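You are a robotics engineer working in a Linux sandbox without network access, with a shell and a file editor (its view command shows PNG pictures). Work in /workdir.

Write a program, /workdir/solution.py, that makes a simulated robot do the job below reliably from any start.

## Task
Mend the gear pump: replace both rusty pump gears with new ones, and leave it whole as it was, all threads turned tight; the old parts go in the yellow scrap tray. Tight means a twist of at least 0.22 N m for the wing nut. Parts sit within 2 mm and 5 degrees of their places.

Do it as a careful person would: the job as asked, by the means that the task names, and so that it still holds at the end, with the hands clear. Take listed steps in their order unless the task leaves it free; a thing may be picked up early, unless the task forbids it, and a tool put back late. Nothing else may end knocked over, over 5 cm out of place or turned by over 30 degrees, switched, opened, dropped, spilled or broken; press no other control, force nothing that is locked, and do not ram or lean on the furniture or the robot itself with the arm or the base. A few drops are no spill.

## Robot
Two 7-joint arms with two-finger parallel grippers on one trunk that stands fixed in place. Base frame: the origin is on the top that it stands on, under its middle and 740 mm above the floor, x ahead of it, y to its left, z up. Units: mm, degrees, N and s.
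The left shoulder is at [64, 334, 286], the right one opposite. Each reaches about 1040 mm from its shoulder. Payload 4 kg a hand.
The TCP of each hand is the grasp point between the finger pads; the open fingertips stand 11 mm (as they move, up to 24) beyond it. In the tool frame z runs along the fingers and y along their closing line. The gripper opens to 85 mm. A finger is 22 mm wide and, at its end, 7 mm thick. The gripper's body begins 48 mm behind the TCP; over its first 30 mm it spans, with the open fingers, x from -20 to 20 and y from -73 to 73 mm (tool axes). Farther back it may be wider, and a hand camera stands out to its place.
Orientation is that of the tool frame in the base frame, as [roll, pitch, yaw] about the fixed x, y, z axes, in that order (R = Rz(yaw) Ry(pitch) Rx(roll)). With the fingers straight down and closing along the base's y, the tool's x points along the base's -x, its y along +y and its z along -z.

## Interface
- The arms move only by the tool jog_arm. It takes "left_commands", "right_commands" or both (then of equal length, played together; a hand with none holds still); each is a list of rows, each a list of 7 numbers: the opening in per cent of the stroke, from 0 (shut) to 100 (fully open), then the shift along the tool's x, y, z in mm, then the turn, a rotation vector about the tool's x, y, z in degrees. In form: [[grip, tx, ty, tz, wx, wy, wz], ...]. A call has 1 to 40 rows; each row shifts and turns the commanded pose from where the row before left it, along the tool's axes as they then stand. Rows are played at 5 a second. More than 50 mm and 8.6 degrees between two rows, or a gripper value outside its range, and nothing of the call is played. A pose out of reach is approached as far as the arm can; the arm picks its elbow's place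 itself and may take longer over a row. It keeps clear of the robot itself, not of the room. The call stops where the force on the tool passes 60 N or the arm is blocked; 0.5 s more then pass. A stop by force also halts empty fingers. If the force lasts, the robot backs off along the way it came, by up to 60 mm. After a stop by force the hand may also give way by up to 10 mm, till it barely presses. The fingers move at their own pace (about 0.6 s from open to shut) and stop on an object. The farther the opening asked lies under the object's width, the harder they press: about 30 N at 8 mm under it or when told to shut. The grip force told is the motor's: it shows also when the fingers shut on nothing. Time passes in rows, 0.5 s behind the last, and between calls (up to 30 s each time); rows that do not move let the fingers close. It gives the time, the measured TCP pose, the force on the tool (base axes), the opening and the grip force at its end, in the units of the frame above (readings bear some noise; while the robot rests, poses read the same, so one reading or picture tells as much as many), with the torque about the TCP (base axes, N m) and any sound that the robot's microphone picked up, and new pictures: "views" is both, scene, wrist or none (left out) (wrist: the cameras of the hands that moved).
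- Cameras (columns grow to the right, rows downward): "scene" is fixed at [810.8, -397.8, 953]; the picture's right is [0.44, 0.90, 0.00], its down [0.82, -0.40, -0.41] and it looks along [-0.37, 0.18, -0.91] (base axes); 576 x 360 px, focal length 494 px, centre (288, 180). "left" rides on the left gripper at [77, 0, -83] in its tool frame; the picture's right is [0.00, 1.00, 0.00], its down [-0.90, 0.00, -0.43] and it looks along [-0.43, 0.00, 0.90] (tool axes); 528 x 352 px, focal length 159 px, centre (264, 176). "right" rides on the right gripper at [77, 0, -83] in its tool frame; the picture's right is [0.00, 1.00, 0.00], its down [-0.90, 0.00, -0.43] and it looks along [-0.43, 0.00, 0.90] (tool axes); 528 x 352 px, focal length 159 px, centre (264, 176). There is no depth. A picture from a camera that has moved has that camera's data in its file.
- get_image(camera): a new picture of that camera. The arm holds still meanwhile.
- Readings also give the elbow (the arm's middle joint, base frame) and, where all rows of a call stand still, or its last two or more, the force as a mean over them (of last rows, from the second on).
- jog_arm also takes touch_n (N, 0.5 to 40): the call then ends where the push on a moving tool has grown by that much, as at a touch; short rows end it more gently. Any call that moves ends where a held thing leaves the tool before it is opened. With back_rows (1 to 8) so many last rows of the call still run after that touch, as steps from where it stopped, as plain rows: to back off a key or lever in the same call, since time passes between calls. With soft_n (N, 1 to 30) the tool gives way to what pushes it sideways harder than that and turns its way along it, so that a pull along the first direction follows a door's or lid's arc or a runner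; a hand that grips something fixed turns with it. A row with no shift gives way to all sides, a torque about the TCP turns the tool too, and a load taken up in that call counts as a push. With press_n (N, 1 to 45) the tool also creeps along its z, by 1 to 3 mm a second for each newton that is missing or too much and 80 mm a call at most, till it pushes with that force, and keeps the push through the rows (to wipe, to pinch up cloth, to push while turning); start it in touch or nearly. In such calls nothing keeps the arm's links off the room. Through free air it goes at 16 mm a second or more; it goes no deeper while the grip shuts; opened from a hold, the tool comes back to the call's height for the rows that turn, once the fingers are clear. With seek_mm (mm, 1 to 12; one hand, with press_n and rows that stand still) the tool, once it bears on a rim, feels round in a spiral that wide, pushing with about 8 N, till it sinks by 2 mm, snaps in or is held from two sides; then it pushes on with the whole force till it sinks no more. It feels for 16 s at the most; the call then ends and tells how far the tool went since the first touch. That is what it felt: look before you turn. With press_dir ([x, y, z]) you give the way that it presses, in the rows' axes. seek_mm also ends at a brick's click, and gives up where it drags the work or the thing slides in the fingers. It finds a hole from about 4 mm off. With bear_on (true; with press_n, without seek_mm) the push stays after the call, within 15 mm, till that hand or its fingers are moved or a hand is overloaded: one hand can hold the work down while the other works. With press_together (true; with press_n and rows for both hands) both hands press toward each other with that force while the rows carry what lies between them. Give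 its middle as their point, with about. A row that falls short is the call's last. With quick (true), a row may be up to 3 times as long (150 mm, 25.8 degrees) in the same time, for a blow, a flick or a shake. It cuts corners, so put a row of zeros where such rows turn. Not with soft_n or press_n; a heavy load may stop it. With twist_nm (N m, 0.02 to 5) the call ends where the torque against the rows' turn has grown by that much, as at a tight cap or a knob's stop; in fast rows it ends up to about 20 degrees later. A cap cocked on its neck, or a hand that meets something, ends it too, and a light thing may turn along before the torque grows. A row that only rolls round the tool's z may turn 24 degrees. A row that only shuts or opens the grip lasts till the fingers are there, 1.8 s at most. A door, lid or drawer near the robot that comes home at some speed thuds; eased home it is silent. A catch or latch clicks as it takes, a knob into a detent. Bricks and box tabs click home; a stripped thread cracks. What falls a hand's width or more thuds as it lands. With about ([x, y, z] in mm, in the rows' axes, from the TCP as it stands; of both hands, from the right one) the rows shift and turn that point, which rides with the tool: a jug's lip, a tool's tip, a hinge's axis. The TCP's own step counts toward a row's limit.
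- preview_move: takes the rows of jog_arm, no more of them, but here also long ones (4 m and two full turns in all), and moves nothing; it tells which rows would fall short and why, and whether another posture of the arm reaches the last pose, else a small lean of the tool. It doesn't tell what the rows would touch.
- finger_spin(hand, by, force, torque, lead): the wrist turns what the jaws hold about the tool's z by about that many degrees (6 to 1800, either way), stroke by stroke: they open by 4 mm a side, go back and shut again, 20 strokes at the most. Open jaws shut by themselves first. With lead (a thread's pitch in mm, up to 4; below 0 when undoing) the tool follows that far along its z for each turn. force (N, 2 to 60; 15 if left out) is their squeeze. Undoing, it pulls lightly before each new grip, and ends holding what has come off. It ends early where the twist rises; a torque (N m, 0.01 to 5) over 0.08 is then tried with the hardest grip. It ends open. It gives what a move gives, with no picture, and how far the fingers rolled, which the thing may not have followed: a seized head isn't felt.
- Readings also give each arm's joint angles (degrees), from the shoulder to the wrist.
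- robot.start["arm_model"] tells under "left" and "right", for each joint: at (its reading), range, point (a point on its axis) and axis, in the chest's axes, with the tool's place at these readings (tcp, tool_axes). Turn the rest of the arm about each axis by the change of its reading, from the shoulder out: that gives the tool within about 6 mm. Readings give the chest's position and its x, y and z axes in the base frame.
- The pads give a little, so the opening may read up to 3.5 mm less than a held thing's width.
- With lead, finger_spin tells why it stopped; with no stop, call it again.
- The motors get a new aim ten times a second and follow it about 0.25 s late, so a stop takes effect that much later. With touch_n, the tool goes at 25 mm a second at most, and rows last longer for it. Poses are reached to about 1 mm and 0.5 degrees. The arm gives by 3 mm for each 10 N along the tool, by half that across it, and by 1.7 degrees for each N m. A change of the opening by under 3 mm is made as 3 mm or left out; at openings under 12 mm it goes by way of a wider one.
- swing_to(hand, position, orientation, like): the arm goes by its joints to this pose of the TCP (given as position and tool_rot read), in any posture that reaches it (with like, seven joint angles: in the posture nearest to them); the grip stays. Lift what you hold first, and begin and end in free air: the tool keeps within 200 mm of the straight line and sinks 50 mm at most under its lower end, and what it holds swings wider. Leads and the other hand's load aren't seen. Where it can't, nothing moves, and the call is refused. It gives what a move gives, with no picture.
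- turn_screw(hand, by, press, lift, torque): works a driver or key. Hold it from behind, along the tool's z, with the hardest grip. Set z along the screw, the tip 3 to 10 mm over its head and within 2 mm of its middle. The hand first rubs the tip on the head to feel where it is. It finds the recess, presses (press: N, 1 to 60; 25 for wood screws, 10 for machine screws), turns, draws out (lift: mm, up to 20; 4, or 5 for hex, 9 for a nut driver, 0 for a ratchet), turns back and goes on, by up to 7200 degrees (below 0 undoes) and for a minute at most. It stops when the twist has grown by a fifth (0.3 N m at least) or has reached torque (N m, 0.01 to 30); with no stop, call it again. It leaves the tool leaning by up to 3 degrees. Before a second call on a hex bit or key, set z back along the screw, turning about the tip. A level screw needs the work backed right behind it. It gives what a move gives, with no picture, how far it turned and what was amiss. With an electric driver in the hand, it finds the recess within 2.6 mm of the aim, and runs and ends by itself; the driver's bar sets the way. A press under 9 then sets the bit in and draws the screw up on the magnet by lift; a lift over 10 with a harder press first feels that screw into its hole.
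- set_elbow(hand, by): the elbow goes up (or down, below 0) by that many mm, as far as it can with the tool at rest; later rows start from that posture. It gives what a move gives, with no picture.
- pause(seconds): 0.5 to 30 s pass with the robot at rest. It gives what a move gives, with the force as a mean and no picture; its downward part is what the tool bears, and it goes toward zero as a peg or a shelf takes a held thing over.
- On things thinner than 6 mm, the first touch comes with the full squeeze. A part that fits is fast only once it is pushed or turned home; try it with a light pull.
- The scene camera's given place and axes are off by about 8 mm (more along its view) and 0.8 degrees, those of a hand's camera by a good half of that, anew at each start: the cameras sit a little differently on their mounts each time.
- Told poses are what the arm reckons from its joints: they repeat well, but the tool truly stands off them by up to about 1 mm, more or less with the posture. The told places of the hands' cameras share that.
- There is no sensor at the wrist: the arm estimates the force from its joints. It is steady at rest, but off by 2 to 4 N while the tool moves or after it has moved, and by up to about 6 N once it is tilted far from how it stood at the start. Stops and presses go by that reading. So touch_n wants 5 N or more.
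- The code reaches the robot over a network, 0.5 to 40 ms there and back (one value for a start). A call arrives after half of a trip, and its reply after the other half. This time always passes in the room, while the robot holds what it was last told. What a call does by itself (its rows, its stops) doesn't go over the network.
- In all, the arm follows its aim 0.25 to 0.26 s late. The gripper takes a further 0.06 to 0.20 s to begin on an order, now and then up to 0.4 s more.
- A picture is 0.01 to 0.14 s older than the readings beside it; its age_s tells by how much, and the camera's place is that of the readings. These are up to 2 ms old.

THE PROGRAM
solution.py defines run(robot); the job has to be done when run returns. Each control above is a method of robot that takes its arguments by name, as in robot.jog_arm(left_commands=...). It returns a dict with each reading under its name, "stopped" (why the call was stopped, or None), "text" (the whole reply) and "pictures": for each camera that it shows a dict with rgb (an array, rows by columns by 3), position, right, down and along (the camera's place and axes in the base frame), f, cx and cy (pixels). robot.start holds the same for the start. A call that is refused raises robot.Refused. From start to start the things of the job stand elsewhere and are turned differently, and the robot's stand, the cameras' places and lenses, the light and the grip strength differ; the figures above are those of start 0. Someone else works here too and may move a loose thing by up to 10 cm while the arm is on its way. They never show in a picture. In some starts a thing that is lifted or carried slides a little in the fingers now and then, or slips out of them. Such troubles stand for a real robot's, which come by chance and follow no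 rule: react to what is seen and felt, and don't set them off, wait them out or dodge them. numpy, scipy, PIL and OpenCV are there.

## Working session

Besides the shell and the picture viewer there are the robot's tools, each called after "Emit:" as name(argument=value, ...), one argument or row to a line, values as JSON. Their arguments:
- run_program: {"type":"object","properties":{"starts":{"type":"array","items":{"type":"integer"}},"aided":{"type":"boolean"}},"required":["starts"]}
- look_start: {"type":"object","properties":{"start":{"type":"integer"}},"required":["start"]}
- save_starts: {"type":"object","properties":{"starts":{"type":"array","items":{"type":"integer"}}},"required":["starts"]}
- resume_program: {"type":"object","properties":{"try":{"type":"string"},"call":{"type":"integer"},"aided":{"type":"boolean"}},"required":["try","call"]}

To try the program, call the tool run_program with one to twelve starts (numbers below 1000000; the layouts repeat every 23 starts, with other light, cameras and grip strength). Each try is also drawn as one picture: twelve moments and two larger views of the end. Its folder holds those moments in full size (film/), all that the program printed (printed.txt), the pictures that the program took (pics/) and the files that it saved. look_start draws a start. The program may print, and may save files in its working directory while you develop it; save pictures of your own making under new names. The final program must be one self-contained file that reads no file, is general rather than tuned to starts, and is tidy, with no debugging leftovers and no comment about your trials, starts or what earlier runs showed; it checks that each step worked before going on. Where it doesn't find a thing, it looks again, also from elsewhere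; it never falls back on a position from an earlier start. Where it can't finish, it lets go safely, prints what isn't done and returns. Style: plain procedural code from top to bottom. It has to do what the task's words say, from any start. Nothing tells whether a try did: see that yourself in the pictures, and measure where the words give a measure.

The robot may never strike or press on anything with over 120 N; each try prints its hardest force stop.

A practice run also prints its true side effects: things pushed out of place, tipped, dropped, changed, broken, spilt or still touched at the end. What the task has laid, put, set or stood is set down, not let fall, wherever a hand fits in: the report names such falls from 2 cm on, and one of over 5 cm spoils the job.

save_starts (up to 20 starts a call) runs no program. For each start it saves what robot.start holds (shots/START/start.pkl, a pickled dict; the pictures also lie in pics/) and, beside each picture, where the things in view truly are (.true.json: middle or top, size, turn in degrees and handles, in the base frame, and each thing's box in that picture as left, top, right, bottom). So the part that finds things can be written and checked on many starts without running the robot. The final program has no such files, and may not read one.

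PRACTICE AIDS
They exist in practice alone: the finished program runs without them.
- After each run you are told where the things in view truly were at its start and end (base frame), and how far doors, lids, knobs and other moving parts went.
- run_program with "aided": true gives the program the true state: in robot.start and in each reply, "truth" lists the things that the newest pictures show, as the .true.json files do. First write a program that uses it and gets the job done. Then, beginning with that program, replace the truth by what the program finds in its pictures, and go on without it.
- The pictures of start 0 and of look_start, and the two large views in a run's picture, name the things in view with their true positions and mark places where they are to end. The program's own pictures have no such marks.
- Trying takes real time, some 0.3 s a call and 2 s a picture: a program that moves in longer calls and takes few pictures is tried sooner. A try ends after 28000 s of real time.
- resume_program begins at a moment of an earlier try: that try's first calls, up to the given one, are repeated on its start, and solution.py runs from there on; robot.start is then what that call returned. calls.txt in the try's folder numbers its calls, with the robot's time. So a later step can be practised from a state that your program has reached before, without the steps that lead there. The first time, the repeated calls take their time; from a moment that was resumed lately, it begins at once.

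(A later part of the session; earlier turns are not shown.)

```bash
cd /workdir && sed -n 420,800p dev/main.py
```

```text
    return Rotation.from_euler('ZYX', pose[3:], degrees=True) * FLIP


def reading(name):
    return np.array(hand['reply']['right_' + name], float)


def measured():
    turned = Rotation.from_euler('xyz', reading('tool_rot'), degrees=True)
    yaw, lean, tip = (turned * FLIP).as_euler('ZYX', degrees=True)
    return np.r_[reading('position') + turned.apply([0, 0, PINCH]), wrap(yaw + 135, 360) - 135, lean, tip]


def upright(xy, z, yaw=0., lean=0.):
    return np.array([xy.real, xy.imag, z, yaw, lean, 0.])


def in_reach(pose):
    return pose[0] > 165 and 260 < np.linalg.norm(pose[:3] - attitude(pose).apply([0, 0, WRIST]) - SHOULDER) < 722


def lean_for(places, yaw):
    """The least lean with which the hand reaches all these places (xy, z), or None."""
    for lean in sorted(range(-30, 31, 2), key=abs):
        if all(in_reach(upright(xy, z, yaw, lean)) for xy, z in places):
            return lean
    return None


def jog(robot, rows, goal, **options):
    """Plays rows that lead to goal; tells whether a touch or a twist ended them."""
    opening = hand['opening'] / .85
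    hand['reply'] = robot.jog_arm(right_commands=[[opening, *map(float, row)] for row in rows], **options)
    stopped = hand['reply']['stopped']
    hand['aim'] = measured() if stopped else goal
    if stopped and (not options or 'left the tool' in stopped):
        raise Mishap(stopped)
    if np.linalg.norm((measured() - hand['aim'])[:3]) > 6:
        hand['aim'] = measured()
        raise Mishap('the arm fell short of its aim')
    return bool(stopped)


def move(robot, goal, step=40., trim=.4, **options):
    """Goes straight to goal, making up for a share (trim) of the error that the hand now has."""
    start = hand['aim'] + trim * (measured() - hand['aim'])
    count = int(max(np.linalg.norm((goal - start)[:3]) / step, np.abs(goal - start)[3:].sum() / 7.5)) + 1
    poses = np.linspace(start, goal, count + 1)
    turns = [attitude(pose) for pose in poses]
    tcps = [pose[:3] - turn.apply([0, 0, PINCH]) for pose, turn in zip(poses, turns)]
    rows = [np.r_[turns[k].inv().apply(tcps[k + 1] - tcps[k]), (turns[k].inv() * turns[k + 1]).as_rotvec(degrees=True)]
            for k in range(count)]
    return any(jog(robot, rows[k:k + 40], poses[min(k + 40, count)], **options) for k in range(0, count, 40))


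def raised(pose, by):
    return pose + [0, 0, by, 0, 0, 0]


def rise_to(robot, z, step=15.):
    if z > hand['aim'][2] + 1:
        move(robot, upright(spot(hand['aim']), z, *hand['aim'][3:5]), step)


def ease_down(robot, goal, **options):
    """Comes down on goal in short moves, each trimming the error of the last."""
    height = min(hand['aim'][2] - goal[2], 14)
    return any(move(robot, raised(goal, height * share), step, .8, **options)
               for share, step in ((.9, 15), (.55, 3), (.25, 3), (0, 3)))


def grip(robot, opening):
    hand['opening'] = opening
    jog(robot, [np.zeros(6)], hand['aim'])


def roll(robot, by, lead=0., per=22.5, rest=0, **options):
    """Turns the upright hand about its axis, rising by lead for each degree."""
    count = int(np.ceil(abs(by) / per))
    rows = [np.array([0, 0, -lead, 0, 0, -1]) * by / count] * count + [np.zeros(6)] * rest
    return jog(robot, rows, hand['aim'] + [0, 0, lead * by, by, 0, 0], **options)


def travel(robot, xy, z, yaw):
    """Takes the empty hand over a place, leaning if it has to."""
    rise_to(robot, HOVER)
    lean = lean_for([(xy, z)], yaw)
    if lean is None:
        raise Mishap('a place is out of reach')
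    move(robot, upright(xy, z, yaw, lean))


def facing(xy, yaw=0., period=180):
    """The hand's handiest yaw at a place for a thing turned so; the half turn if that is past the wrist's range."""
    handy = -180 if abs(xy - NADIR - spot(SHOULDER)) > 215 else -50
    yaws = wrap(yaw, period) + period * np.arange(-12, 13)
    yaws = yaws[(yaws > -285) & (yaws < 25)]
    return min(yaws, key=lambda y: abs(y - handy)) if len(yaws) else facing(xy, yaw, 180)


def peer(robot, xy, yaw=None, z=HOVER):
    """A view of a place from nearly straight above, or from as near to that as the arm reaches."""
    yaw = facing(xy) if yaw is None else yaw
    xy -= 1j * max(local(scene['board'], xy).imag - 160, 0)     # keeps clear of what stands behind the board
    poses = (upright(xy + share * (spot(scene['board']) - xy) + (aside - 1.8 * lean) * heading(yaw), z, yaw, lean)
             for share in np.linspace(0, 1, 11) for aside in (NADIR, NADIR / 2, 0) for lean in sorted(range(-14, 31, 2), key=abs))
    rise_to(robot, HOVER)
    move(robot, next(filter(in_reach, poses)))
    return look(robot)


def holding():
    return hand['opening'] == 0 and reading('opening') > 3


# ---------------------------------------------------------------- finding things

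def get_ready(robot):
    """Takes the left hand out of the way, and the right arm into a posture that rolls far."""
    turned = Rotation.from_euler('xyz', robot.start['left_tool_rot'], degrees=True)
    parked = np.array([450., 170., 470.])
    shift = turned.inv().apply(parked - robot.start['left_position']) / 8
    reply = robot.jog_arm(left_commands=[[100, *map(float, shift), 0, 0, 0]] * 8)
    if np.linalg.norm(parked - reply['left_position']) > 40:
        raise Unfinished('the left hand does not get out of the way')
    for position in ([500, -300, 300], [460, -400, 340], [560, -380, 380]):
        try:
            hand['reply'] = robot.swing_to(hand='right', position=position, orientation=[180, 0, 180],
                                           like=[-15, 30, -30, 95, 20, 65, 140])
            hand['aim'] = measured()
            return
        except robot.Refused as refusal:
            print('swing refused:', refusal)
    raise Unfinished('the right arm does not get into its posture')


def overlook(robot):
    """Finds the pump roughly from high up; gives the view that shows it."""
    for xy in (500 - 230j, 400 - 350j, 560 - 100j, 350 - 100j):
        travel(robot, xy, 240, -90)
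        view = look(robot)
        pose, mark = red_base(view)
        if mark > .2:
            scene['pump'] = np.r_[pose[:2], TOP, pose[3]]
            return view
    raise Unfinished('the pump is not found')


def find_tray(view):
    xy = level_map(spot(scene['board']), 900, 500, 3)
    patches = blobs(at_level(view, tints(view), xy, TRAY_RIM)[..., 1] > .5, xy, 600)
    if not patches:
        raise Mishap('the tray is not found')
    scene['tray'] = outline_pose(patches[0])


def find_board(view):
    scene['board'], mark = match([view], BOARD, scene.get('board', scene['pump']), 40, 3, step=2)
    if mark < .08:
        raise Mishap('the board is not found')
    find_tray(view)


def survey(robot):
    """Finds the pump, calibrates the hand camera on it, and finds the board and the tray."""
    for turn in (0, 15, 8):
        try:
            views = [overlook(robot)]
            for aside, yaw in ((0, 0), (NADIR, 0), (NADIR, -90), (NADIR, -180), (0, -180), (NADIR, -270)):
                travel(robot, spot(scene['pump']) + aside * heading(yaw + turn), HOVER, yaw + turn)
                views.append(look(robot))
            mount, pump, mark = calibrate(views, scene['pump'])
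            if mark < .25:
                raise Mishap('the views of the pump do not agree')
            hand['mount'], scene['pump'] = mount, pump
            return find_board(aimed(views[0], mount))
        except Mishap as mishap:
            print('survey:', mishap)
    raise Unfinished('the pump, its board and the tray could not be measured')


def pump_stays(view):
    pose, mark = match([view], BASE, scene['pump'], 9, 4, step=2)
    return mark > .12 and abs(spot(pose) - spot(scene['pump'])) < 6 and abs(pose[3] - scene['pump'][3]) < 3.5


def find_pump(robot):
    """Measures the pump anew, as it stands loose on the board; gives the view."""
    covered = any('rails' in part and part['seat'] for part in scene['parts'])
    for _ in range(3):
        view = peer(robot, spot(scene['pump']), facing(spot(scene['pump']), scene['pump'][3]))
        rough, mark = match([view], BASE, scene['pump'], 16, 12, step=2)
        if mark > .22:
            scene['pump'] = match([view], STUDS if covered else OPENED, rough, 2, 1, step=1)[0]
            for part in scene['parts']:
                if part['seat']:
                    part['pose'] = seat_pose(part['seat'])
            return view
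        find_board(overlook(robot))
    raise Mishap('the pump is not seen well')


def examine(robot, part, xy):
    """The likeliest lying stance and pose of a part near a place, seen from four sides, and their score."""
    yaw = facing(xy)
    views = [peer(robot, xy + aside * heading(yaw), yaw) for aside in (100j, -100, -100j, 50)]
    views = [dict(view, mask=cv2.dilate(mask_of(view, part) * standing_out(view, views, xy), np.ones((3, 3)))) for view in views]
    fits = [(stance, *match(views, stance['model'], np.r_[xy.real, xy.imag, z, 0], 20, 180, step=3))
            for stance in part['stances'][1:] for z in np.unique(ground(xy + circle(16)))]
    return max(fits, key=lambda fit: fit[2])


def search(robot, part):
    """Looks for a part in any stance, around its last place and then all over the board."""
    board = [spot(within(scene['board'], x + y, 0)) for y in (-45j, 70j) for x in (85, 255, -85, -215)]
    rounds = [(xy, closely) for closely in (False, True) for xy in board]
    if part['pose'] is not None:
        part['lost at'] = spot(part['pose'])
    if 'lost at' in part:
        rounds = [(part['lost at'] + aside * heading(facing(part['lost at'])), True) for aside in (-20, -120, 90)] + rounds
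    part.update(part['stances'][0], pose=None, seat=None, astray='rails' in part)
    known = [] if 'rails' in part else [spot(p['pose']) for p in scene['parts'] if p['pose'] is not None and 'rails' not in p]
    tried = known + part['blanks']
    for xy, closely in rounds:
        view = peer(robot, xy, z=170)
        hint, mark = scan(view, part, xy, 240, known + part['blanks'][1:])
        if mark > .8 * part['sure']:
            pose, mark = scan(peer(robot, spot(hint)), part, spot(hint), 50, known)
            if mark > part['sure']:
                part['pose'] = np.r_[pose[:2], max(pose[2] - 3, TOP), pose[3]] if part['astray'] else pose
                sight(robot, part)
                return
        for hint in glimpses(view, part) if closely and len(part['stances']) > 1 else []:
            if all(abs(hint - other) > 20 for other in tried):
                tried.append(hint)
                stance, pose, mark = examine(robot, part, hint)
                if mark > stance['likely'] and all(abs(spot(pose) - other) > 12 for other in known):
                    part.update(stance, pose=pose)
                    return
    raise Unfinished(f"the {part['name']} is not found")


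def sight(robot, part):
    """Measures an upright part from straight above its last place; tells whether it is there."""
    xy = spot(part['pose'])
    view = peer(robot, xy, facing(xy, part['pose'][3], part['period']))
    pose, mark = match([view], part['model'], part['pose'], 7, min(part['period'] / 2, 30))
    if mark > part['sure']:
        part['pose'] = pose
    return mark > part['sure']


def locate(robot, part):
    """Makes sure of where a part is and how it stands."""
    if part['seat']:
        find_pump(robot)
    elif part['pose'] is None or part['astray'] or part['tilt'] or not sight(robot, part):
        search(robot, part)


def bare_spot(robot, part, wish, apart):
    """A pose on the bare board in line with the wished one, so far apart from other parts."""
    view = look(robot)
    xy = spot(scene['board']) + level_map(0, 620, 240, 2) * heading(scene['board'][3])
    odd = (np.abs(at_level(view, tints(view), xy, TOP)) > [.09, .15, .5]).any(2)
    room = 2 * cv2.distanceTransform(1 - odd.astype(np.uint8), cv2.DIST_L2, 5)
    good = (room > 22) & ~inside(scene['pump'], xy, 280, 200) & (local(scene['board'], xy).real > -80)
    for other in scene['parts']:
        if other is not part and other['pose'] is not None and not other['seat']:
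            good &= np.abs(xy - spot(other['pose'])) > apart
    if not good.any():
        raise Mishap('no bare place is in view')
    off = xy[good] - spot(wish)
    best = xy[good][np.hypot(off.real, 4 * off.imag).argmin()]
    return np.array([best.real, best.imag, TOP, wish[3]])


def tray_spot(robot, part):
    """A pose on the tray's floor, clear of its walls and of what lies in it."""
    view = look(robot)
    xy = level_map(spot(scene['tray']), 400, 400, 2)
    yellow = np.all([at_level(view, tints(view), xy, z)[..., 1] > .4 for z in (TRAY_FLOOR, TRAY_RIM)], axis=0)
    room = 2 * cv2.distanceTransform(yellow.astype(np.uint8), cv2.DIST_L2, 5)
    good = room > np.clip(room.max() - 1, 23, 42 if part['tilt'] else 29)
    if not good.any():
        raise Mishap('no room is seen in the tray')
    best = xy[good][np.abs(xy[good] - spot(SHOULDER)).argmin()]
    return np.array([best.real, best.imag, TRAY_FLOOR, 0.])


# ---------------------------------------------------------------- handling parts

def crowding(part, pose, turn, shift, opening):
    """How much stands in the fingers' way, with the part at this pose and gripped so."""
    xy = spot(pose) + level_map(shift, 30, opening + 22, 2) * heading(pose[3] + turn)
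    return in_the_way(xy, pose[2] + part['pinch'] - 4, part)


def grips_for(part):
    """Grips as a turn and a shift from the proper one and an opening, the one with most room first."""
    if part['seat'] or 'rails' in part and not part['astray']:
        return [(0, 0, part['gape'])]
    if 'rails' in part:
        grips = [(0, shift, opening) for opening in (part['gape'], part['width'] + 9) for shift in (0, 27, -27)]
    else:
        grips = [(0, 0, part['gape']), (90, 0, 2 * np.abs(part['model'][:, 0, 0]).max() + 14), (0, 0, part['width'] + 10)]
    return sorted(grips, key=lambda choice: crowding(part, part['pose'], *choice))


def drag_clear(robot, part):
    """Drags a hemmed-in part to where there is room to grip it, with the shut fingers pressed on its top."""
    def hindrance(shift):
        body = level_map(0, *np.ptp(part['model'][:, 0, :2], axis=0) - 6, 3) * heading(yaw) + xy
        goal = part['pose'] + [shift.real, shift.imag, 0, 0]
        return (sum(in_the_way(body + share * shift, foot + 3, part) for share in (.25, .5, .75, 1))
                + crowding(part, goal, 0, 0, part['gape']) + abs(shift) / 300 + 9 * ~inside(scene['board'], spot(goal), 620, 240))

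    xy, foot, yaw = spot(part['pose']), part['pose'][2], facing(spot(part['pose']), part['pose'][3])
    shifts = sorted((far * heading(way) for far in (30, 60) for way in range(0, 360, 30)), key=hindrance)
    shift = shifts[part['drags'] % 5]
    note('DRAG', part['name'], part['pose'], np.round(shift))
    part.update(drags=part['drags'] + 1, astray=True)
    hand['opening'] = 0
    travel(robot, xy, HOVER, yaw)
    if move(robot, raised(hand['aim'], foot + part['height'] + 28 - HOVER), 10, touch_n=10) \
            or move(robot, raised(hand['aim'], -38), 2, 0, touch_n=7):
        move(robot, hand['aim'] + [0, 0, -3, 0, 0, 0], 3, 0)
        move(robot, hand['aim'] + [shift.real, shift.imag, 0, 0, 0, 0], 4, 0, touch_n=25)
    rise_to(robot, HOVER, 10)
    grip(robot, 40)


def pick(robot, part, bound_for):
    """Takes a part in whatever stance it is; tells whether it sits upright and square in the fingers."""
    locate(robot, part)
    grips = grips_for(part)
    if part['misses'] > 2 and not part['seat'] or part['misses'] and 'rails' in part and crowding(part, part['pose'], *grips[0]) > .1:
        drag_clear(robot, part)
        part['misses'] = 0
        locate(robot, part)
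        grips = grips_for(part)
    turn, shift, hand['opening'] = grips[part['misses'] % len(grips)]
    xy, foot = spot(within(part['pose'], shift, 0)), part['pose'][2]
    yaw = facing(xy, part['pose'][3] + turn, 180 if turn else part['period'])
    lean = lean_for([(xy, foot + part['pinch'])] + [(p, OVER + part['pinch']) for p in (xy, bound_for)], yaw)
    if lean is None:
        raise Mishap(f"the {part['name']} is out of reach")
    move(robot, upright(xy, max(HOVER, foot + part['height'] + 14), yaw, lean))
    if move(robot, upright(xy, foot + part['height'] + 14, yaw, lean), 10, touch_n=10):
        part['misses'] += 1
        raise Mishap(f"the hand met something over the {part['name']}")
    view = look(robot)
    if not (pump_stays(view) if part['seat'] else match([view], part['model'], part['pose'], 3, 0, 4)[1] > .7 * part['sure']):
        raise Mishap(f"the {part['name']} has moved")
    goal = upright(xy, foot + part['pinch'], yaw, lean)
    part['misses'] += 1
    ease_down(robot, goal, touch_n=9)
    if measured()[2] > goal[2] + 4:
        raise Mishap(f"the fingers met something at the {part['name']}")
    grip(robot, 0)
    if not holding():
        part['blanks'].append(xy)
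    if not holding() or abs(reading('opening') - part['width']) > 3.5 and not turn:
        raise Mishap(f"the {part['name']} is not gripped well")
    here = measured()
    twist = wrap(part['pose'][3] - here[3], part['period'])
    part.update(hold=np.array([local(here, spot(part['pose'])).real, foot - here[2], twist, lean]), misses=0, drags=0, blanks=[])
    return not part['tilt'] and not part['astray'] and abs(twist) < 45


def hand_for(part, pose):
    """The hand's pose that has the held part at this pose."""
    along, below, twist, lean = part['hold']
    yaw = pose[3] - twist + part['period'] * round((hand['aim'][3] - pose[3] + twist) / part['period'])
    if part['period'] == 30 or not -285 < yaw < 25:
        yaw = facing(spot(pose), pose[3] - twist, part['period'])
    return upright(spot(pose) - along * heading(yaw), pose[2] - below, yaw, lean)


def carry(robot, part, goal):
    """Lifts the held part straight out and takes it over the goal."""
```

```bash
cd /workdir && sed -n 800,1160p dev/main.py
```

```text
    """Lifts the held part straight out and takes it over the goal."""
    level = OVER - part['hold'][1]
    part['seat'] = None
    rise_to(robot, min(hand['aim'][2] + 30, level), 5)
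    rise_to(robot, level)
    move(robot, hand_for(part, np.r_[goal[:2], OVER, goal[3]]), 25)
    if not holding():
        raise Mishap(f"the {part['name']} is not in the hand")


def check_hold(view, part):
    """Measures how far the held part's top has slid down in the fingers, and allows for it."""
    here, heights = measured(), part['model'][:, 0, 2]
    along, below, twist, _ = part['hold']
    gripped = within(here, along, here[2] + below, twist)
    pose, mark = match([view], part['model'][heights > heights.max() - 12], gripped - [0, 0, 7, 0], 0, 0, 10, .5)
    note('hold', pose[2] - gripped[2], mark)
    slide = max(gripped[2] - pose[2], 0) if mark > .27 else 0
    part['hold'][1] -= slide
    return slide


def lower(robot, part, goal, depth, force=8):
    """Lowers the held part till it bears; tells how high over the goal it stopped."""
    target = hand_for(part, goal)
    if not move(robot, raised(target, -depth), 2, 0, touch_n=force):
        raise Mishap(f"the {part['name']} met no support")
    return measured()[2] - target[2]


def release(robot, part, pose):
    """Lets go of a part that has been set down."""
    part.update(pose=pose, hold=None, astray=False)
    grip(robot, min(reading('opening') + 17, 85))
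    rise_to(robot, min(hand['aim'][2] + 25, HOVER), 5)
    rise_to(robot, HOVER)


def set_down(robot, part, goal):
    """Sets the held part on a level support, which it meets early if it has slid in the fingers."""
    carry(robot, part, goal)
    if move(robot, raised(hand_for(part, goal), 21), 10, touch_n=10) or lower(robot, part, goal, 12) > 18:
        raise Mishap(f"something is under the {part['name']}")
    release(robot, part, goal)


def tip_up(robot, part):
    """Turns the held, lying part towards upright, with the hand leaning out over the table's edge."""
    wish = within(scene['board'], -88j, TOP, -90)
    carry(robot, part, within(wish, 40, TOP))
    goal = bare_spot(robot, part, wish, 90)
    if abs(part['hold'][2]) > 45:
        set_down(robot, part, goal)
        return
    carry(robot, part, goal)
    move(robot, upright(spot(goal), hand['aim'][2], hand['aim'][3], min(hand['aim'][4] + part['tilt'], 78)), 20)
    if move(robot, raised(hand['aim'], TOP + 32 - hand['aim'][2]), 10, touch_n=12):
        raise Mishap(f"something is under the {part['name']}")
    if not move(robot, raised(hand['aim'], -34), 2, 0, touch_n=7):
        raise Mishap(f"the {part['name']} met no support")
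    release(robot, part, goal + [0, 0, 0, 90])
    part.update(part['stances'][0])


def park(robot, part):
    """Lays the held part aside: on its rails if it has any, else on the bare board."""
    if 'rails' in part:
        set_down(robot, part, within(scene['board'], part['rails'], RAIL_TOP))
    elif part['tilt']:
        tip_up(robot, part)
    else:
        wish = within(scene['board'], 116j, TOP)
        carry(robot, part, within(wish, -40 - 20j, TOP))
        set_down(robot, part, bare_spot(robot, part, wish, 65))


def pick_upright(robot, part):
    """Takes a part squarely, first setting it right if it lies or is hemmed in."""
    for _ in range(TRIES):
        if pick(robot, part, spot(scene['pump'])):
            return
        park(robot, part)
    raise Mishap(f"the {part['name']} does not stand up")


def fit(robot, part, seat, entry):
    """Lowers the held part into its seat in the pump, which it enters at the height entry."""
    carry(robot, part, seat_pose(seat))
    view = look(robot)
    if not pump_stays(view):
        raise Mishap('the pump has moved')
    if check_hold(view, part) > 6:
        raise Mishap(f"the {part['name']} has slid in the fingers")
    ease_down(robot, raised(hand_for(part, seat_pose(seat)), entry + 4 - seat[1]), touch_n=9)
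    shifts = [0, 1, -1, 1j, -1j, 0, 0, 1.4 + 1.4j, -1.4 - 1.4j, 1.4 - 1.4j, -1.4 + 1.4j, 2.5, -2.5]
    twists = np.array([0, 0, 0, 0, 0, 1, -1, 0, 0, 0, 0, 0, 0]) * (6 if part['period'] == 30 else 1)
    for attempt, (shift, twist) in enumerate(zip(shifts, twists)):
        goal = seat_pose((seat[0] + shift, seat[1], seat[2] + twist))
        if attempt:
            move(robot, raised(hand['aim'], 4), 3, 0)
            move(robot, raised(hand_for(part, goal), hand['aim'][2] - hand_for(part, goal)[2]), 3, .8)
        short = lower(robot, part, goal, 9)
        if 'rails' in part and 3.3 < short < entry - seat[1] - 8:       # it is on the studs, but binds
            short = lower(robot, part, goal, 9, 15)
        if short < 3.3 or short - check_hold(look(robot), part) < 3.3:
            break
    else:
        raise Mishap(f"the {part['name']} does not go into its seat")
    release(robot, part, seat_pose(seat))
    pose, mark = match([find_pump(robot)], part['model'], seat_pose(seat), 2, min(part['period'] / 2, 30))
    if mark < .6 * part['sure']:
        raise Mishap(f"the {part['name']} is not seen in its seat")
    part.update(pose=pose, seat=(seat[0], seat[1], pose[3] - scene['pump'][3]))


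def recover(robot, part):
    """Leaves the hand empty and clear after a mishap."""
    if part['hold'] is not None:
        grip(robot, 0)
        if holding():
            park(robot, part)
            return
        part.update(pose=within(measured(), 0, TOP), hold=None, seat=None)
    part['astray'] = not part['seat']
    if hand['opening'] == 0:
        grip(robot, min(max(reading('opening') + 17, 30), 85))
    rise_to(robot, HOVER, 10)


def let_go(robot):
    """Sets down whatever the hand still holds, and takes the hand clear."""
    if holding():
        move(robot, raised(hand['aim'], 5 - hand['aim'][2]), 3, 0, touch_n=8)
    grip(robot, min(reading('opening') + 17, 85))
    rise_to(robot, 200, 10)


def persist(robot, part, step, *details):
    """Does a step with a part, starting it over after a mishap."""
    for attempt in range(TRIES):
        try:
            if attempt:
                recover(robot, part)
            return step(robot, part, *details)
        except Mishap as mishap:
            print(f"{part['name']}: {mishap}")
    raise Unfinished(f"the {part['name']} could not be handled")


# ---------------------------------------------------------------- wing nuts

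def clasp(robot, nut, yaw):
    """Grips a nut on its stud anew, with the hand at this yaw."""
    grip(robot, 50)
    if abs(yaw - hand['aim'][3]) > 10:
        roll(robot, yaw - hand['aim'][3])
    move(robot, upright(spot(seat_pose(nut['seat'])), NUT_SEAT + nut['out'] * LEAD + nut['pinch'], yaw), 3, .5)
    grip(robot, 0)
    if abs(reading('opening') - nut['width']) > 3:
        raise Mishap('the wing nut is not gripped well')


def come_to_nut(robot, nut, lowest):
    """Measures a nut on its stud and grips it, with the hand's yaw just above lowest."""
    rise_to(robot, HOVER)
    hand['opening'] = 50
    view = find_pump(robot)
    pose, mark = match([view], nut['model'], seat_pose((nut['seat'][0], NUT_SEAT + nut['out'] * LEAD)), 1, 90, step=1)
    if mark < .6 * nut['sure']:
        if nut['out'] > THREAD - 400:
            nut['seat'] = None
        raise Mishap('the wing nut is not seen on its stud')
    goal = upright(spot(seat_pose(nut['seat'])), pose[2] + nut['pinch'], (pose[3] - lowest) % 180 + lowest)
    move(robot, raised(goal, HOVER - goal[2]))
    if not pump_stays(look(robot)):
        raise Mishap('the pump has moved')
    if ease_down(robot, goal, touch_n=9):
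        raise Mishap('the fingers met something at the wing nut')
    clasp(robot, nut, goal[3])


def turn_nut(robot, nut, by, **options):
    """Turns the gripped nut along its thread, out if by is above zero; tells whether it met resistance."""
    before = hand['aim'][3]
    resisted = roll(robot, by, LEAD, **options)
    nut['out'] = max(nut['out'] + hand['aim'][3] - before, 0)
    return resisted


def comes_free(robot):
    """Pulls lightly on the gripped nut, and stays up if it follows."""
    height, force = measured()[2], reading('ft_force')[2]
    jog(robot, [[0, 0, -1.75, 0, 0, 0]] * 2 + [np.zeros(6)] * 2, raised(hand['aim'], 3.5))
    note('pull', measured()[2] - height, reading('ft_force')[2], force)
    if measured()[2] - height > 1.6 and reading('ft_force')[2] > -8:
        return True
    jog(robot, [[0, 0, 3.5, 0, 0, 0]], raised(hand['aim'], -3.5))
    return False


def unscrew(robot, nut):
    """Turns a nut off its stud. Its last part goes in small steps, as a loose nut may jam when turned on."""
    come_to_nut(robot, nut, -272)
    while THREAD - nut['out'] > 60:
        by = min(max(-90 - hand['aim'][3], 5), THREAD - 54 - nut['out'])
        if turn_nut(robot, nut, by, twist_nm=.6 if nut['out'] else 1.):
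            raise Mishap('the wing nut resists')
        if hand['aim'][3] > -105:
            clasp(robot, nut, hand['aim'][3] - 180)
    for _ in range(40):
        turn_nut(robot, nut, 20, per=10, twist_nm=.6)
        if comes_free(robot):
            note('free at', nut['out'])
            nut['hold'] = np.array([0., -nut['pinch'], 0., 0.])
            return
        if hand['aim'][3] > 0:
            clasp(robot, nut, hand['aim'][3] - 180)
    raise Unfinished('a wing nut does not come off')


def snug(robot, nut):
    """Turns on by degrees till the nut bears firmly; tells whether it does."""
    twists = [0., 0.]
    for _ in range(45):
        turn_nut(robot, nut, -.7 if twists[-1] > .35 else -1.5, rest=2)
        twists.append(reading('ft_torque')[2])
        if np.mean(twists[-3:]) > .52:
            note('snug', np.round(twists, 2).tolist(), hand['aim'][3], nut['out'])
            return True
    note('not snug', twists)
    return False


def screw_on(robot, nut):
    """Turns a nut that rests on its stud down till it is tight; tells whether it then sits on the cover."""
    loose = nut['out'] >= THREAD
    come_to_nut(robot, nut, -160)
    if loose:
        move(robot, raised(hand['aim'], -1.5), 3, 0)
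    for stroke in range(30):
        by = -185 - hand['aim'][3]
        if by < -1 and turn_nut(robot, nut, by, per=22.5 if nut['out'] > 500 else 10, twist_nm=.5) and snug(robot, nut):
            break
        if hand['aim'][3] < -170:
            if loose and stroke >= 1:
                loose = comes_free(robot)
                if loose:
                    nut.update(hold=np.array([0., -nut['pinch'], 0., 0.]), seat=None)
                    raise Mishap('the wing nut has not caught its thread')
            clasp(robot, nut, hand['aim'][3] + 180)
    else:
        raise Unfinished('a wing nut does not come tight')
    grip(robot, 50)
    rise_to(robot, HOVER, 10)
    pose, mark = match([find_pump(robot)], nut['model'], seat_pose((nut['seat'][0], NUT_SEAT + 3)), 0, 90, 6, 1)
    note('tight', pose, mark)
    return pose[2] < NUT_SEAT + 3 or nut['out'] < 400


# ---------------------------------------------------------------- the job

def take_off(robot, part):
    """Lays a part aside, and sees that it stays there."""
    if 'out' in part and part['seat']:
        unscrew(robot, part)
    else:
        pick(robot, part, spot(scene['pump']))
    park(robot, part)
    locate(robot, part)


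def in_tray(robot, part):
    locate(robot, part)
    find_tray(peer(robot, spot(scene['tray']), z=170))
    return inside(scene['tray'], spot(part['pose']), 140, 110)


def throw_out(robot, part):
    if not part['seat'] and in_tray(robot, part):
        return
    pick(robot, part, spot(scene['tray']))
    carry(robot, part, np.r_[scene['tray'][:2] - [70, 0], 0, 0])
    set_down(robot, part, tray_spot(robot, part))
    if not in_tray(robot, part):
        raise Mishap(f"the {part['name']} is not in the tray")


def put_in(robot, part, seat, entry):
    find_pump(robot)
    pick_upright(robot, part)
    fit(robot, part, seat, entry)


def fasten(robot, nut, x):
    if not nut['seat']:
        put_in(robot, nut, (x, STUD_MOUTH, 0), STUD_TOP)
        nut['out'] = THREAD
    if not screw_on(robot, nut):
        take_off(robot, nut)
        raise Mishap('the wing nut stuck above the cover')


def new_part(name, kind, colour, seat=None, **more):
    part = dict(kind, **kind['stances'][0], name=name, colour=colour, seat=seat, pose=seat and seat_pose(seat),
                hold=None, astray=False, misses=0, drags=0, blanks=[], **more)
    scene['parts'].append(part)
    return part


def mend(robot):
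    get_ready(robot)
    survey(robot)
    nuts = [new_part('wing nut', NUT, STEEL, (x, NUT_SEAT, 0), out=0.) for x in (-STUD, STUD)]
    cover = new_part('cover', COVER, RED, (0, COVER_SEAT, 0))
    plate = new_part('wear plate', PLATE, BRONZE, (0, PLATE_SEAT, 0))
    rusty = [new_part('rusty gear', GEAR, RUST, (x, GEAR_SEAT, 0)) for x in (-SHAFT, SHAFT)]
    fresh = [new_part('new gear', GEAR, STEEL) for _ in range(2)]

    for gear in fresh:
        persist(robot, gear, search)
    for gear in fresh:
        if inside(within(scene['board'], (cover['rails'] + plate['rails']) / 2, 0), spot(gear['pose']), 170, 250):
            persist(robot, gear, take_off)
    for part in nuts + [cover, plate]:
        persist(robot, part, take_off)
    for gear in rusty:
        persist(robot, gear, throw_out)

    persist(robot, fresh[0], put_in, (-SHAFT, GEAR_SEAT, 0), PLATE_SEAT)
    persist(robot, fresh[1], put_in, (SHAFT, GEAR_SEAT, 15 - fresh[0]['seat'][2]), PLATE_SEAT)
    persist(robot, plate, put_in, (0, PLATE_SEAT, 0), STUD_TOP)
    persist(robot, cover, put_in, (0, COVER_SEAT, 0), STUD_TOP)
    for nut, x in zip(nuts, (-STUD, STUD)):
        persist(robot, nut, fasten, x)
    travel(robot, spot(scene['pump']), 240, -180)


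def note(*words):
    pass


def run(robot):
    hand.update(reply=robot.start, opening=85., mount=np.zeros(6))
    hand['aim'] = measured()
    scene['parts'] = []
    try:
        mend(robot)
        print('The pump is mended.')
    except (Mishap, Unfinished, robot.Refused) as reason:
        print(f"The pump is not mended, as {reason}. In their seats:", [part['name'] for part in scene['parts'] if part['seat']])
        try:
            let_go(robot)
        except (Mishap, robot.Refused) as trouble:
            print('The hand is not clear:', trouble)
```

```bash
cd /workdir && cat dev/hook.py dev/inj.py dev/torture.py dev/x5.py dev/mk.sh dev/sum.sh dev/mkstate.py; head -c 1500 dev/st.py
```

```text
# ======== development hook (not part of the final program)
import pickle as _pk, inspect as _in, time as _tm
np.set_printoptions(precision=1, suppress=True, linewidth=220)
_L = open('log.txt', 'w'); _D = {'n': 0, 'truth': None}
def note(*w):
    print(f"{hand['reply']['t']:6.1f}", *[np.round(x, 2) if isinstance(x, float) else x for x in w], file=_L, flush=True)
def _who():
    return '-'.join([f.function for f in _in.stack(0) if f.function in globals() and not f.function.startswith('_') and f.function not in ('run', 'mend', 'persist', 'look', 'jog', 'match', 'note')][:2][::-1])
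class _Proxy:
    def __init__(s, r): s.r = r; s.start = r.start; s.Refused = r.Refused
    def __getattr__(s, k): return getattr(s.r, k)
    def get_image(s, camera):
        q = s.r.get_image(camera=camera); _D['n'] += 1; _D['truth'] = q.get('truth')
        st = {'scene': {**scene, 'parts': [{k: v for k, v in p.items() if k not in ('model', 'stances')} for p in scene['parts']]}, 'mount': hand['mount'], 'aim': hand['aim']}
        _pk.dump({'pic': q['pictures'][camera], 'r': {k: v for k, v in hand['reply'].items() if k != 'pictures'}, 'truth': q.get('truth'), 'state': st}, open(f"s{_D['n']:03d}_{_who()}.pkl", 'wb'))
        return q
    def jog_arm(s, **k):
        q = s.r.jog_arm(**k)
        ex = [l for l in q['text'].split('\n') if not l.startswith(('left_', 'right_', 'chest', 't:', 'right joints allow', 'left joints allow'))]
        if ex and 'changed by as much as was asked' not in str(ex): note('  jog', _who(), q['right_position'], q['right_ft_force'], q['right_ft_torque'][2], q['right_opening'], str(ex)[:170])
        if 'after' in _D: _D['after'](s.r, q, k)
        return q
_best_of = best_of
def best_of(view, model, poses, steps):
    t0 = _tm.process_time(); pose, mark = _best_of(view, model, poses, steps)
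    names = {id(st['model']): (n, st['tilt']) for n, k in (('gear', GEAR), ('wing', NUT), ('plate', PLATE), ('cover', COVER)) for st in k['stances']}
    names.update({id(STUDS): ('body', 'S'), id(OPENED): ('body', 'O'), id(BOARD): ('board', 0)})
    n, tl = names.get(id(model), (None, 0)); err = ''
    if tl and not isinstance(tl, str) and len(view) > 1: return pose, mark
    if n and _D['truth']:
        c = [t for t in _D['truth'] if n in t['name'] and (n != 'gear' or t['name'].endswith('gear')) and 'foot_top_z' in t]
        if c:
            t = min(c, key=lambda t: abs(spot(t['centre']) - spot(pose)))
            err = f"err {pose[0]-t['centre'][0]:.1f} {pose[1]-t['centre'][1]:.1f} {pose[2]-t['foot_top_z'][0]:.1f} {wrap(pose[3]-t['yaw'], 30 if n == 'gear' else 180):.1f}" + (f" tilt {t['tilt']}" if t['tilt'] else '')
    if n: note(f"s{_D['n']:03d}", _who().replace('-best_of', ''), n, tl or '', pose, f'{mark:.2f}', err, f'{_tm.process_time()-t0:.1f}s' if _tm.process_time() - t0 > 1 else '')
    return pose, mark
_examine = examine
def examine(robot, part, xy):
    st, pose, mark = _examine(robot, part, xy)
    c = [t for t in _D['truth'] or [] if part['name'].split()[-1] == t['name'].split()[-1]]
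    t = min(c, key=lambda t: abs(spot(t['centre']) - spot(pose))) if c else None
    note(f"s{_D['n']:03d} EXAMINE", np.round(xy), st['tilt'], pose, f'{mark:.2f}', t and (t['centre'], t['tilt'])); return st, pose, mark
_calibrate = calibrate
def calibrate(v, p):
    r = _calibrate(v, p); note('cal', np.round(r[0], 2).tolist(), np.round(r[1], 2).tolist(), r[2]); return r
_lower = lower
def lower(robot, part, goal, depth, *f):
    e = (measured() - hand_for(part, goal)); r = _lower(robot, part, goal, depth, *f)
    note('LOWER', part['name'], 'off', e[[0, 1, 3]], 'then', (measured() - hand_for(part, goal))[:2], 'short', float(r), 'hold', part['hold'], 'F', reading('ft_force')); return r
_persist = persist
def persist(robot, part, step, *d):
    note('==', step.__name__, part['name']); return _persist(robot, part, step, *d)
_recover = recover
def recover(robot, part):
    note('!! recover', part['name'], measured(), reading('opening')); return _recover(robot, part)
_run = run
def run(robot):
    _run(_Proxy(robot)); print('t', hand['reply']['t'])

# ---- injected slip-outs (development only): SLIPS[(name, nth hold)] = ('z'|'xy', mm)
SLIPS = {}; _D.update(holds={}, cur=None)
_jog_arm = _Proxy.jog_arm
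def _slipping(s, **k):
    held = [p for p in scene.get('parts', []) if p['hold'] is not None]
    if not held or 'right_commands' not in k: _D['cur'] = None; return _jog_arm(s, **k)
    p = held[0]
    if _D['cur'] is None:
        n = _D['holds'][p['name']] = _D['holds'].get(p['name'], 0) + 1
        _D['cur'] = {'slip': SLIPS.get((p['name'], n)), 'z': 0., 'xy': 0.}
    c = _D['cur']
    if c['slip']:
        rows = k['right_commands']
        for i, r in enumerate(rows):
            c['z'] += max(-r[3], 0); c['xy'] += np.hypot(r[1], r[2])
            if c[c['slip'][0]] >= c['slip'][1]:
                op = min((p['width'] + 7) / .85, 100); c['slip'] = None
                q = _jog_arm(s, right_commands=rows[:i + 1] + [[op] + r[1:], [op] + [0] * 6, [0] * 7])
                note('SLIP', p['name'], q['right_position']); return dict(q, stopped='the held thing left the tool')
    return _jog_arm(s, **k)
_Proxy.jog_arm = _slipping
_search = search
def search(robot, part):
    _search(robot, part)
    c = [t for t in _D['truth'] or [] if part['name'].split()[-1] == t['name'].split()[-1] and 'tilt' in t]
    t = min(c, key=lambda t: abs(spot(t['centre']) - spot(part['pose']))) if c else None
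    note('FOUND', part['name'], part['tilt'], part['pose'], t and (t['name'], t['centre'], t['tilt'], t['foot_top_z']))

# ---- torture: slips at random places along the way between the pump and a part's resting place
_rng = np.random.default_rng(SEED)
def _truth_of(part, xy):
    c = [t for t in _D['truth'] or [] if t['name'].startswith(part['name'].split()[0][:3]) and t['name'].endswith(part['name'].split()[-1]) or part['name'] in t['name']]
    return c and min(c, key=lambda t: abs(spot(t['centre']) - xy))
def slip_between(robot, part, a, b):
    if _rng.random() < .5: a, b = b, a
    carry(robot, part, np.r_[a.real, a.imag, 0, part['pose'][3]])
    far = max(_rng.random() * abs(b - a), 20)
    _D['cur'] = {'slip': ('xy', far), 'z': 0., 'xy': 0.}
    carry(robot, part, np.r_[b.real, b.imag, 0, part['pose'][3]])
def trial(robot, part, a, b, state):
    if state:
        state.clear(); pick_upright(robot, part); slip_between(robot, part, a or spot(part['pose']), b)
    else:
        pick_upright(robot, part); park(robot, part); locate(robot, part)

def mend(robot):
    P = restore(robot); nuts, (cover, plate), rusty, fresh = P[:2], P[2:4], P[4:6], P[6:]
    persist(robot, plate, take_off)
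    for k in range(10):
        persist(robot, plate, trial, None, spot(scene['pump']), [1])
    persist(robot, plate, put_in, (0, PLATE_SEAT, 0), STUD_TOP)
    for k in range(10):
        persist(robot, cover, trial, None, spot(scene['pump']), [1])
cd /workdir; cat dev/main.py dev/hook.py "$@" > solution.py; python -m py_compile solution.py
cd /workdir; for d in runs/$1_*; do echo == $d; grep -E "cal|!!|not snug|EXAM|thud" $d/log.txt | cut -c1-130; grep -E " snug" $d/log.txt | sed 's/\[.*,\(.*,.*,.*\)\]/\1/' | tr '\n' ' '; echo; grep LOWER $d/log.txt | sed 's/.*LOWER \([a-z]* *[a-z]*\) off.*short \([-0-9.]*\).*/\1:\2/; s/wing nut/N/; s/new gear/G/; s/rusty gear/R/; s/wear plate/P/; s/cover */C/' | tr '\n' ' '; echo; done
# usage: mkstate.py run picture_no  -> prints a restore() for the state saved with that picture, and the call number
import sys,glob,pickle,numpy as np
run,k=sys.argv[1],int(sys.argv[2]); v=pickle.load(open(glob.glob(f'/workdir/runs/{run}/s{k:03d}_*.pkl')[0],'rb')); st=v['state']; sc=st['scene']
L=lambda a: None if a is None else np.round(np.array(a,float),2).tolist()
print(f"\ndef restore(robot):\n    hand['mount'] = np.array({L(st['mount'])}); hand['opening'] = {max(round(v['r']['right_opening']),30)}")
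print("    scene.update(" + ', '.join(f"{n}=np.array({L(sc[n])})" for n in ('pump','board','tray')) + ")\n    P = []")
for p in sc['parts']:
    kind,col={'wing nut':('NUT','STEEL'),'cover':('COVER','RED'),'wear plate':('PLATE','BRONZE'),'rusty gear':('GEAR','RUST'),'new gear':('GEAR','STEEL')}[p['name']]
    pose=p['pose'] if p['pose'] is not None else [p['lost at'].real,p['lost at'].imag,12,0]
    print(f"    P.append(new_part({p['name']!r}, {kind}, {col}, {tuple(L(p['seat'])) if p['seat'] else None}{', out=%r'%float(p['out']) if 'out' in p else ''})); P[-1].update(pose=np.array({L(pose)}), astray={bool(p['astray'] or p['tilt'] or p['pose'] is None)})")
print("    return P")
c=[l.split()[0] for l in open(f'/workdir/runs/{run}/calls.txt') if 'get_image' in l and float(l.split()[1])>=v['r']['t']-.05]
print('call',c[0],'t',v['r']['t'],file=sys.stderr)

def restore(robot):
    hand['mount'] = np.array([-2.61, 3.99, -2.74, -0.22, 0.02, -0.16]); hand['opening'] = 30
    scene.update(pump=np.array([526.62, -183.3, 12.0, 0.16]), board=np.array([526.29, -194.05, 12.0, 0.01]), tray=np.array([736.29, -141.05, 12.0, 0.0]))
    P = []
    P.append(new_part('wing nut', NUT, STEEL, None, out=2186.0)); P[-1].update(pose=np.array([526.6, -77.84, 12.0, -12.73]), astray=False)
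    P.append(new_part('wing nut', NUT, STEEL, None, out=2166.0)); P[-1].update(pose=np.array([591.98, -78.95, 12.0, 0.93]), astray=False)
    P.append(new_part('cover', COVER, RED, None)); P[-1].update(pose=np.array([361.17, -119.77, 22.0, -0.07]), astray=False)
    P.append(new_part('wear plate', PLATE, BRONZE, None)); P[-1].update(pose=np.array([438.0, -194.23, 12.0, 0.0]), astray=True)
    P.append(new_part('rusty gear', GEAR, RUST, (-15.0, 31.0, 0.0))); P[-1].update(pose=np.array([511.62, -183.34, 31.0, 0.16]), astray=False)
    P.append(new_part('rusty gear', GEAR, RUST, (15.0, 31.0, 0.0))); P[-1].update(pose=np.array([541.62, -183.26, 31.0, 0.16]), astray=False)
    P.append(new_part('new gear', GEAR, STEEL, None)); P[-1].update(pose=np.array([696.19, -261.0, 12.0, 28.17]), astray=False)
    P.append(new_part('new gear', GEAR, STEEL, None)); P[-1].update(pose=np.array([688.97, -340.29, 12.0, 9.85]), astray=False)
    return P
SEED = 1
```

Emit:
resume_program(
  try="026_start1034",
  call=251,
  aided=true,
)

```text
start 1034: the program ran to its end; ended at 581 s after 132 calls; force stops 0; side effects: none; picture: runs/027_start1034/film.png
truly, at the start (base frame, mm): new pump gear middle [695.0, -261.0, 37.0], turned 119.0 degrees; new pump gear middle [688.0, -340.0, 37.0], turned 130.0 degrees; bronze wear plate middle [525.0, -183.0, 64.0], turned 0.0 degrees; red pump cover middle [525.0, -183.0, 79.0], turned 0.0 degrees; wing nut middle [482.0, -183.0, 97.0], turned 0.0 degrees; wing nut middle [568.0, -183.0, 97.0], turned 0.0 degrees; scrap top [740.0, -140.0, 16.0], turned 0.0 degrees; gear pump leaflet middle [633.0, 120.0, 133.0], turned 8.0 degrees; red pump body middle [525.0, -183.0, 56.0], turned 0.0 degrees; gear pump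 job board middle [525.0, -195.0, 11.0], turned 0.0 degrees
truly, at the end (base frame, mm): new pump gear middle [695.0, -261.0, 37.0], turned 119.0 degrees; new pump gear middle [688.0, -340.0, 37.0], turned 130.0 degrees; bronze wear plate middle [545.0, -182.0, 96.0], turned 1.0 degrees; red pump cover middle [360.0, -120.0, 33.0], turned 0.0 degrees; wing nut middle [526.0, -79.0, 23.0], turned -13.0 degrees; wing nut middle [591.0, -79.0, 23.0], turned 1.0 degrees; scrap top [740.0, -140.0, 16.0], turned 0.0 degrees; red pump body middle [525.0, -184.0, 56.0], turned 0.0 degrees; gear pump job board middle [525.0, -195.0, 11.0], turned 0.0 degrees; gear pump leaflet middle [633.0, 120.0, 133.0], turned 8.0 degrees
wear plate: the fingers met something at the wear plate
wear plate: the held thing left the tool
The pump is not mended, as the wear plate is not found. In their seats: ['rusty gear', 'rusty gear']
t 580.6
```

```bash
cd /workdir && cut -c1-220 runs/027_start1034/log.txt | head -80
```

```text
 382.2 == take_off wear plate
 382.9 s001 scan plate  [ 491.6 -267.6   10.3  180.9] 0.68 err 1.6 -0.6 -1.7 -0.1 1.9s
 386.1 s002 scan plate  [ 491.3 -266.4   13.   180.9] 0.79 err 1.3 0.6 1.0 -0.1 
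 387.1 s003 sight plate  [ 490.9 -266.5   12.   181. ] 0.79 err 0.9 0.5 0.0 -0.0 
 387.1 FOUND wear plate 0 [ 490.9 -266.5   12.   181. ] ('bronze wear plate', [490.0, -267.0, 16.0], 0, [12.0, 20.0])
 392.7 s004 pick plate  [ 490.7 -266.5   13.2  181. ] 0.74 err 0.7 0.5 1.2 -0.0 
 394.9 !! recover wear plate [ 463.9 -265.6   31.8 -178.6   -0.1   -0.6] 65.3
 398.3 s005 scan plate  [ 491.6 -266.5   13.3  180.9] 0.80 err 1.6 0.5 1.3 -0.1 1.7s
 401.0 s006 scan plate  [ 491.  -266.3   13.2  180.9] 0.79 err 1.0 0.7 1.2 -0.1 
 402.0 s007 sight plate  [ 491.2 -266.5   12.   180.9] 0.79 err 1.2 0.5 0.0 -0.1 
 402.0 FOUND wear plate 0 [ 491.2 -266.5   12.   180.9] ('bronze wear plate', [490.0, -267.0, 16.0], 0, [12.0, 20.0])
 402.0 DRAG wear plate [ 491.2 -266.5   12.   180.9] (-15-26j)
 418.3 s008 scan plate  [ 479.1 -289.7   12.3  180. ] 0.76 err 1.1 -0.7 0.3 0.0 1.7s
 421.0 s009 scan plate  [ 479.1 -289.1   12.6   -0.1] 0.77 err 1.1 -0.1 0.6 -0.1 
 422.0 s010 sight plate  [ 479.2 -289.3   12.    -0.1] 0.77 err 1.2 -0.3 0.0 -0.1 
 422.0 FOUND wear plate 0 [ 479.2 -289.3   12.    -0.1] ('bronze wear plate', [478.0, -289.0, 16.0], 0, [12.0, 20.0])
 427.5 s011 pick plate  [ 478.8 -289.1   13.    -0.1] 0.70 err 0.8 -0.1 1.0 -0.1 
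 444.5 LOWER wear plate off [-0.2 -0.  -0.2] then [0.  0.3] short -0.2 hold [-0.2 -5.1  0.   0. ] F [ 0.2  0.2 -2.6]
 449.7 s012 sight plate  [ 360.7 -203.6   22.     0. ] 0.77 err 0.7 0.4 0.0 0.0 
 449.7 == trial wear plate
 450.6 s013 sight plate  [ 360.7 -204.    22.     0.1] 0.78 err 0.7 0.0 0.0 0.1 
 455.6 s014 pick plate  [ 360.2 -203.6   22.7    0.1] 0.67 err 0.2 0.4 0.7 0.1 
 464.8 SLIP wear plate [550.7, -181.0, 134.4]
 468.3 !! recover wear plate [ 550.7 -181.1  118.4 -179.7    0.1    0.2] 0.0
 472.0 s015 scan plate  [ 508.1 -190.6   13.6  168.7] 0.19 err -36.9 -8.6 -58.4 -12.3 tilt 19 2.2s
 475.6 s016 scan plate  [ 526.  -182.    79.4    2.5] 0.37 err -19.0 -0.0 7.4 1.5 tilt 19 1.8s
 478.8 s017 scan plate  [ 502.8 -173.5   17.4   31.6] 0.19 err -42.2 8.5 -54.6 30.6 tilt 19 
 479.9 s018 scan plate  [ 530.7 -181.1   21.     5.4] 0.31 err -14.3 0.9 -51.0 4.4 tilt 19 2.0s
 483.3 s019 scan plate  [ 527.4 -162.9   26.6   27.6] 0.18 err -17.6 19.1 -45.4 26.6 tilt 19 
 484.8 s020 scan plate  [ 521.7 -167.2   24.8    5.4] 0.28 err -23.3 14.8 -47.2 4.4 tilt 19 1.8s
 488.0 s021 scan plate  [ 504.3 -196.    18.1  151.2] 0.18 err -40.7 -14.0 -53.9 -29.8 tilt 19 
 490.2 s022 scan plate  [ 763.1 -169.1   14.1  173.6] 0.22 err 218.1 12.9 -57.9 -7.4 tilt 19 1.8s
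 493.3 s023 scan plate  [ 753.3 -169.7   28.7    0. ] 0.16 err 208.3 12.3 -43.3 -1.0 tilt 19 
 495.8 s024 scan plate  [ 533.3 -174.9   16.8  179.1] 0.27 err -11.7 7.1 -55.2 -1.9 tilt 19 1.8s
 498.8 s025 scan plate  [ 506.8 -199.7   19.9  162.4] 0.18 err -38.2 -17.7 -52.1 -18.6 tilt 19 
 504.6 s026 scan plate  [ 524.7 -181.2  100.4    0.9] 0.15 err -20.3 0.8 28.4 -0.1 tilt 19 1.9s
 512.1 s027 scan plate  [ 570.7 -187.3   13.2   97.3] 0.19 err 25.7 -5.3 -58.8 -83.7 tilt 19 1.7s
 515.8 s028 scan plate  [ 708.3 -231.8   14.2   -0.2] 0.23 err 163.3 -49.8 -57.8 -1.2 tilt 19 1.9s
 519.4 s029 scan plate  [ 720.4 -223.5   23.   181.7] 0.15 err 175.4 -41.5 -49.0 0.7 tilt 19 
 521.8 s030 scan plate  [ 533.6 -194.1   13.2    1.7] 0.28 err -11.4 -12.1 -58.9 0.7 tilt 19 1.7s
 525.0 s031 scan plate  [ 505.7 -188.8   12.   169.9] 0.17 err -39.3 -6.8 -60.0 -11.1 tilt 19 
 527.0 s032 scan plate  [ 242.1 -243.7   32.7   89.7] 0.17 err -302.9 -61.7 -39.3 88.7 tilt 19 1.9s
 531.2 s033 scan plate  [ 521.  -167.2   24.1    5.2] 0.28 err -24.0 14.8 -47.9 4.2 tilt 19 1.8s
 534.5 s034 scan plate  [ 503.9 -196.2   17.7  149.2] 0.18 err -41.1 -14.2 -54.3 -31.8 tilt 19 
 537.4 s035 scan plate  [ 761.8 -169.9   16.4  179.1] 0.22 err 216.8 12.1 -55.6 -1.9 tilt 19 1.9s
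 540.6 s036 scan plate  [ 761.8 -171.1   21.9   -1.6] 0.16 err 216.8 10.9 -50.1 -2.6 tilt 19 
 543.2 s037 scan plate  [ 533.5 -175.    16.   178.8] 0.29 err -11.5 7.0 -56.0 -2.2 tilt 19 1.8s
 546.2 s038 scan plate  [ 558.9 -203.5   19.6  174.3] 0.18 err 13.9 -21.5 -52.4 -6.7 tilt 19 
 552.8 s039 scan plate  [ 524.7 -180.6   94.6    0.6] 0.16 err -20.3 1.4 22.6 -0.4 tilt 19 2.0s
 560.1 s040 scan plate  [ 528.5 -183.8   72.7  177.8] 0.21 err -16.5 -1.8 0.7 -3.2 tilt 19 1.6s
 563.0 s041 scan plate  [ 501.3 -173.2   15.9   32.7] 0.19 err -43.7 8.8 -56.1 31.7 tilt 19 
 565.5 s042 scan plate  [ 726.8 -232.1   16.4  182.7] 0.23 err 181.8 -50.1 -55.6 1.7 tilt 19 1.9s
 569.0 s043 scan plate  [ 751.3 -223.1   23.3   -0.3] 0.16 err 206.3 -41.1 -48.7 -1.3 tilt 19 
 571.4 s044 scan plate  [ 532.6 -193.1   18.6  182.3] 0.27 err -12.4 -11.1 -53.4 1.3 tilt 19 1.7s
 574.5 s045 scan plate  [ 523.5 -200.8   22.1  148.1] 0.17 err -21.5 -18.8 -49.9 -32.9 tilt 19 
 576.4 s046 scan plate  [361.7 -64.9  12.4   0.8] 0.16 err -183.3 117.1 -59.6 -0.2 tilt 19 1.8s
```

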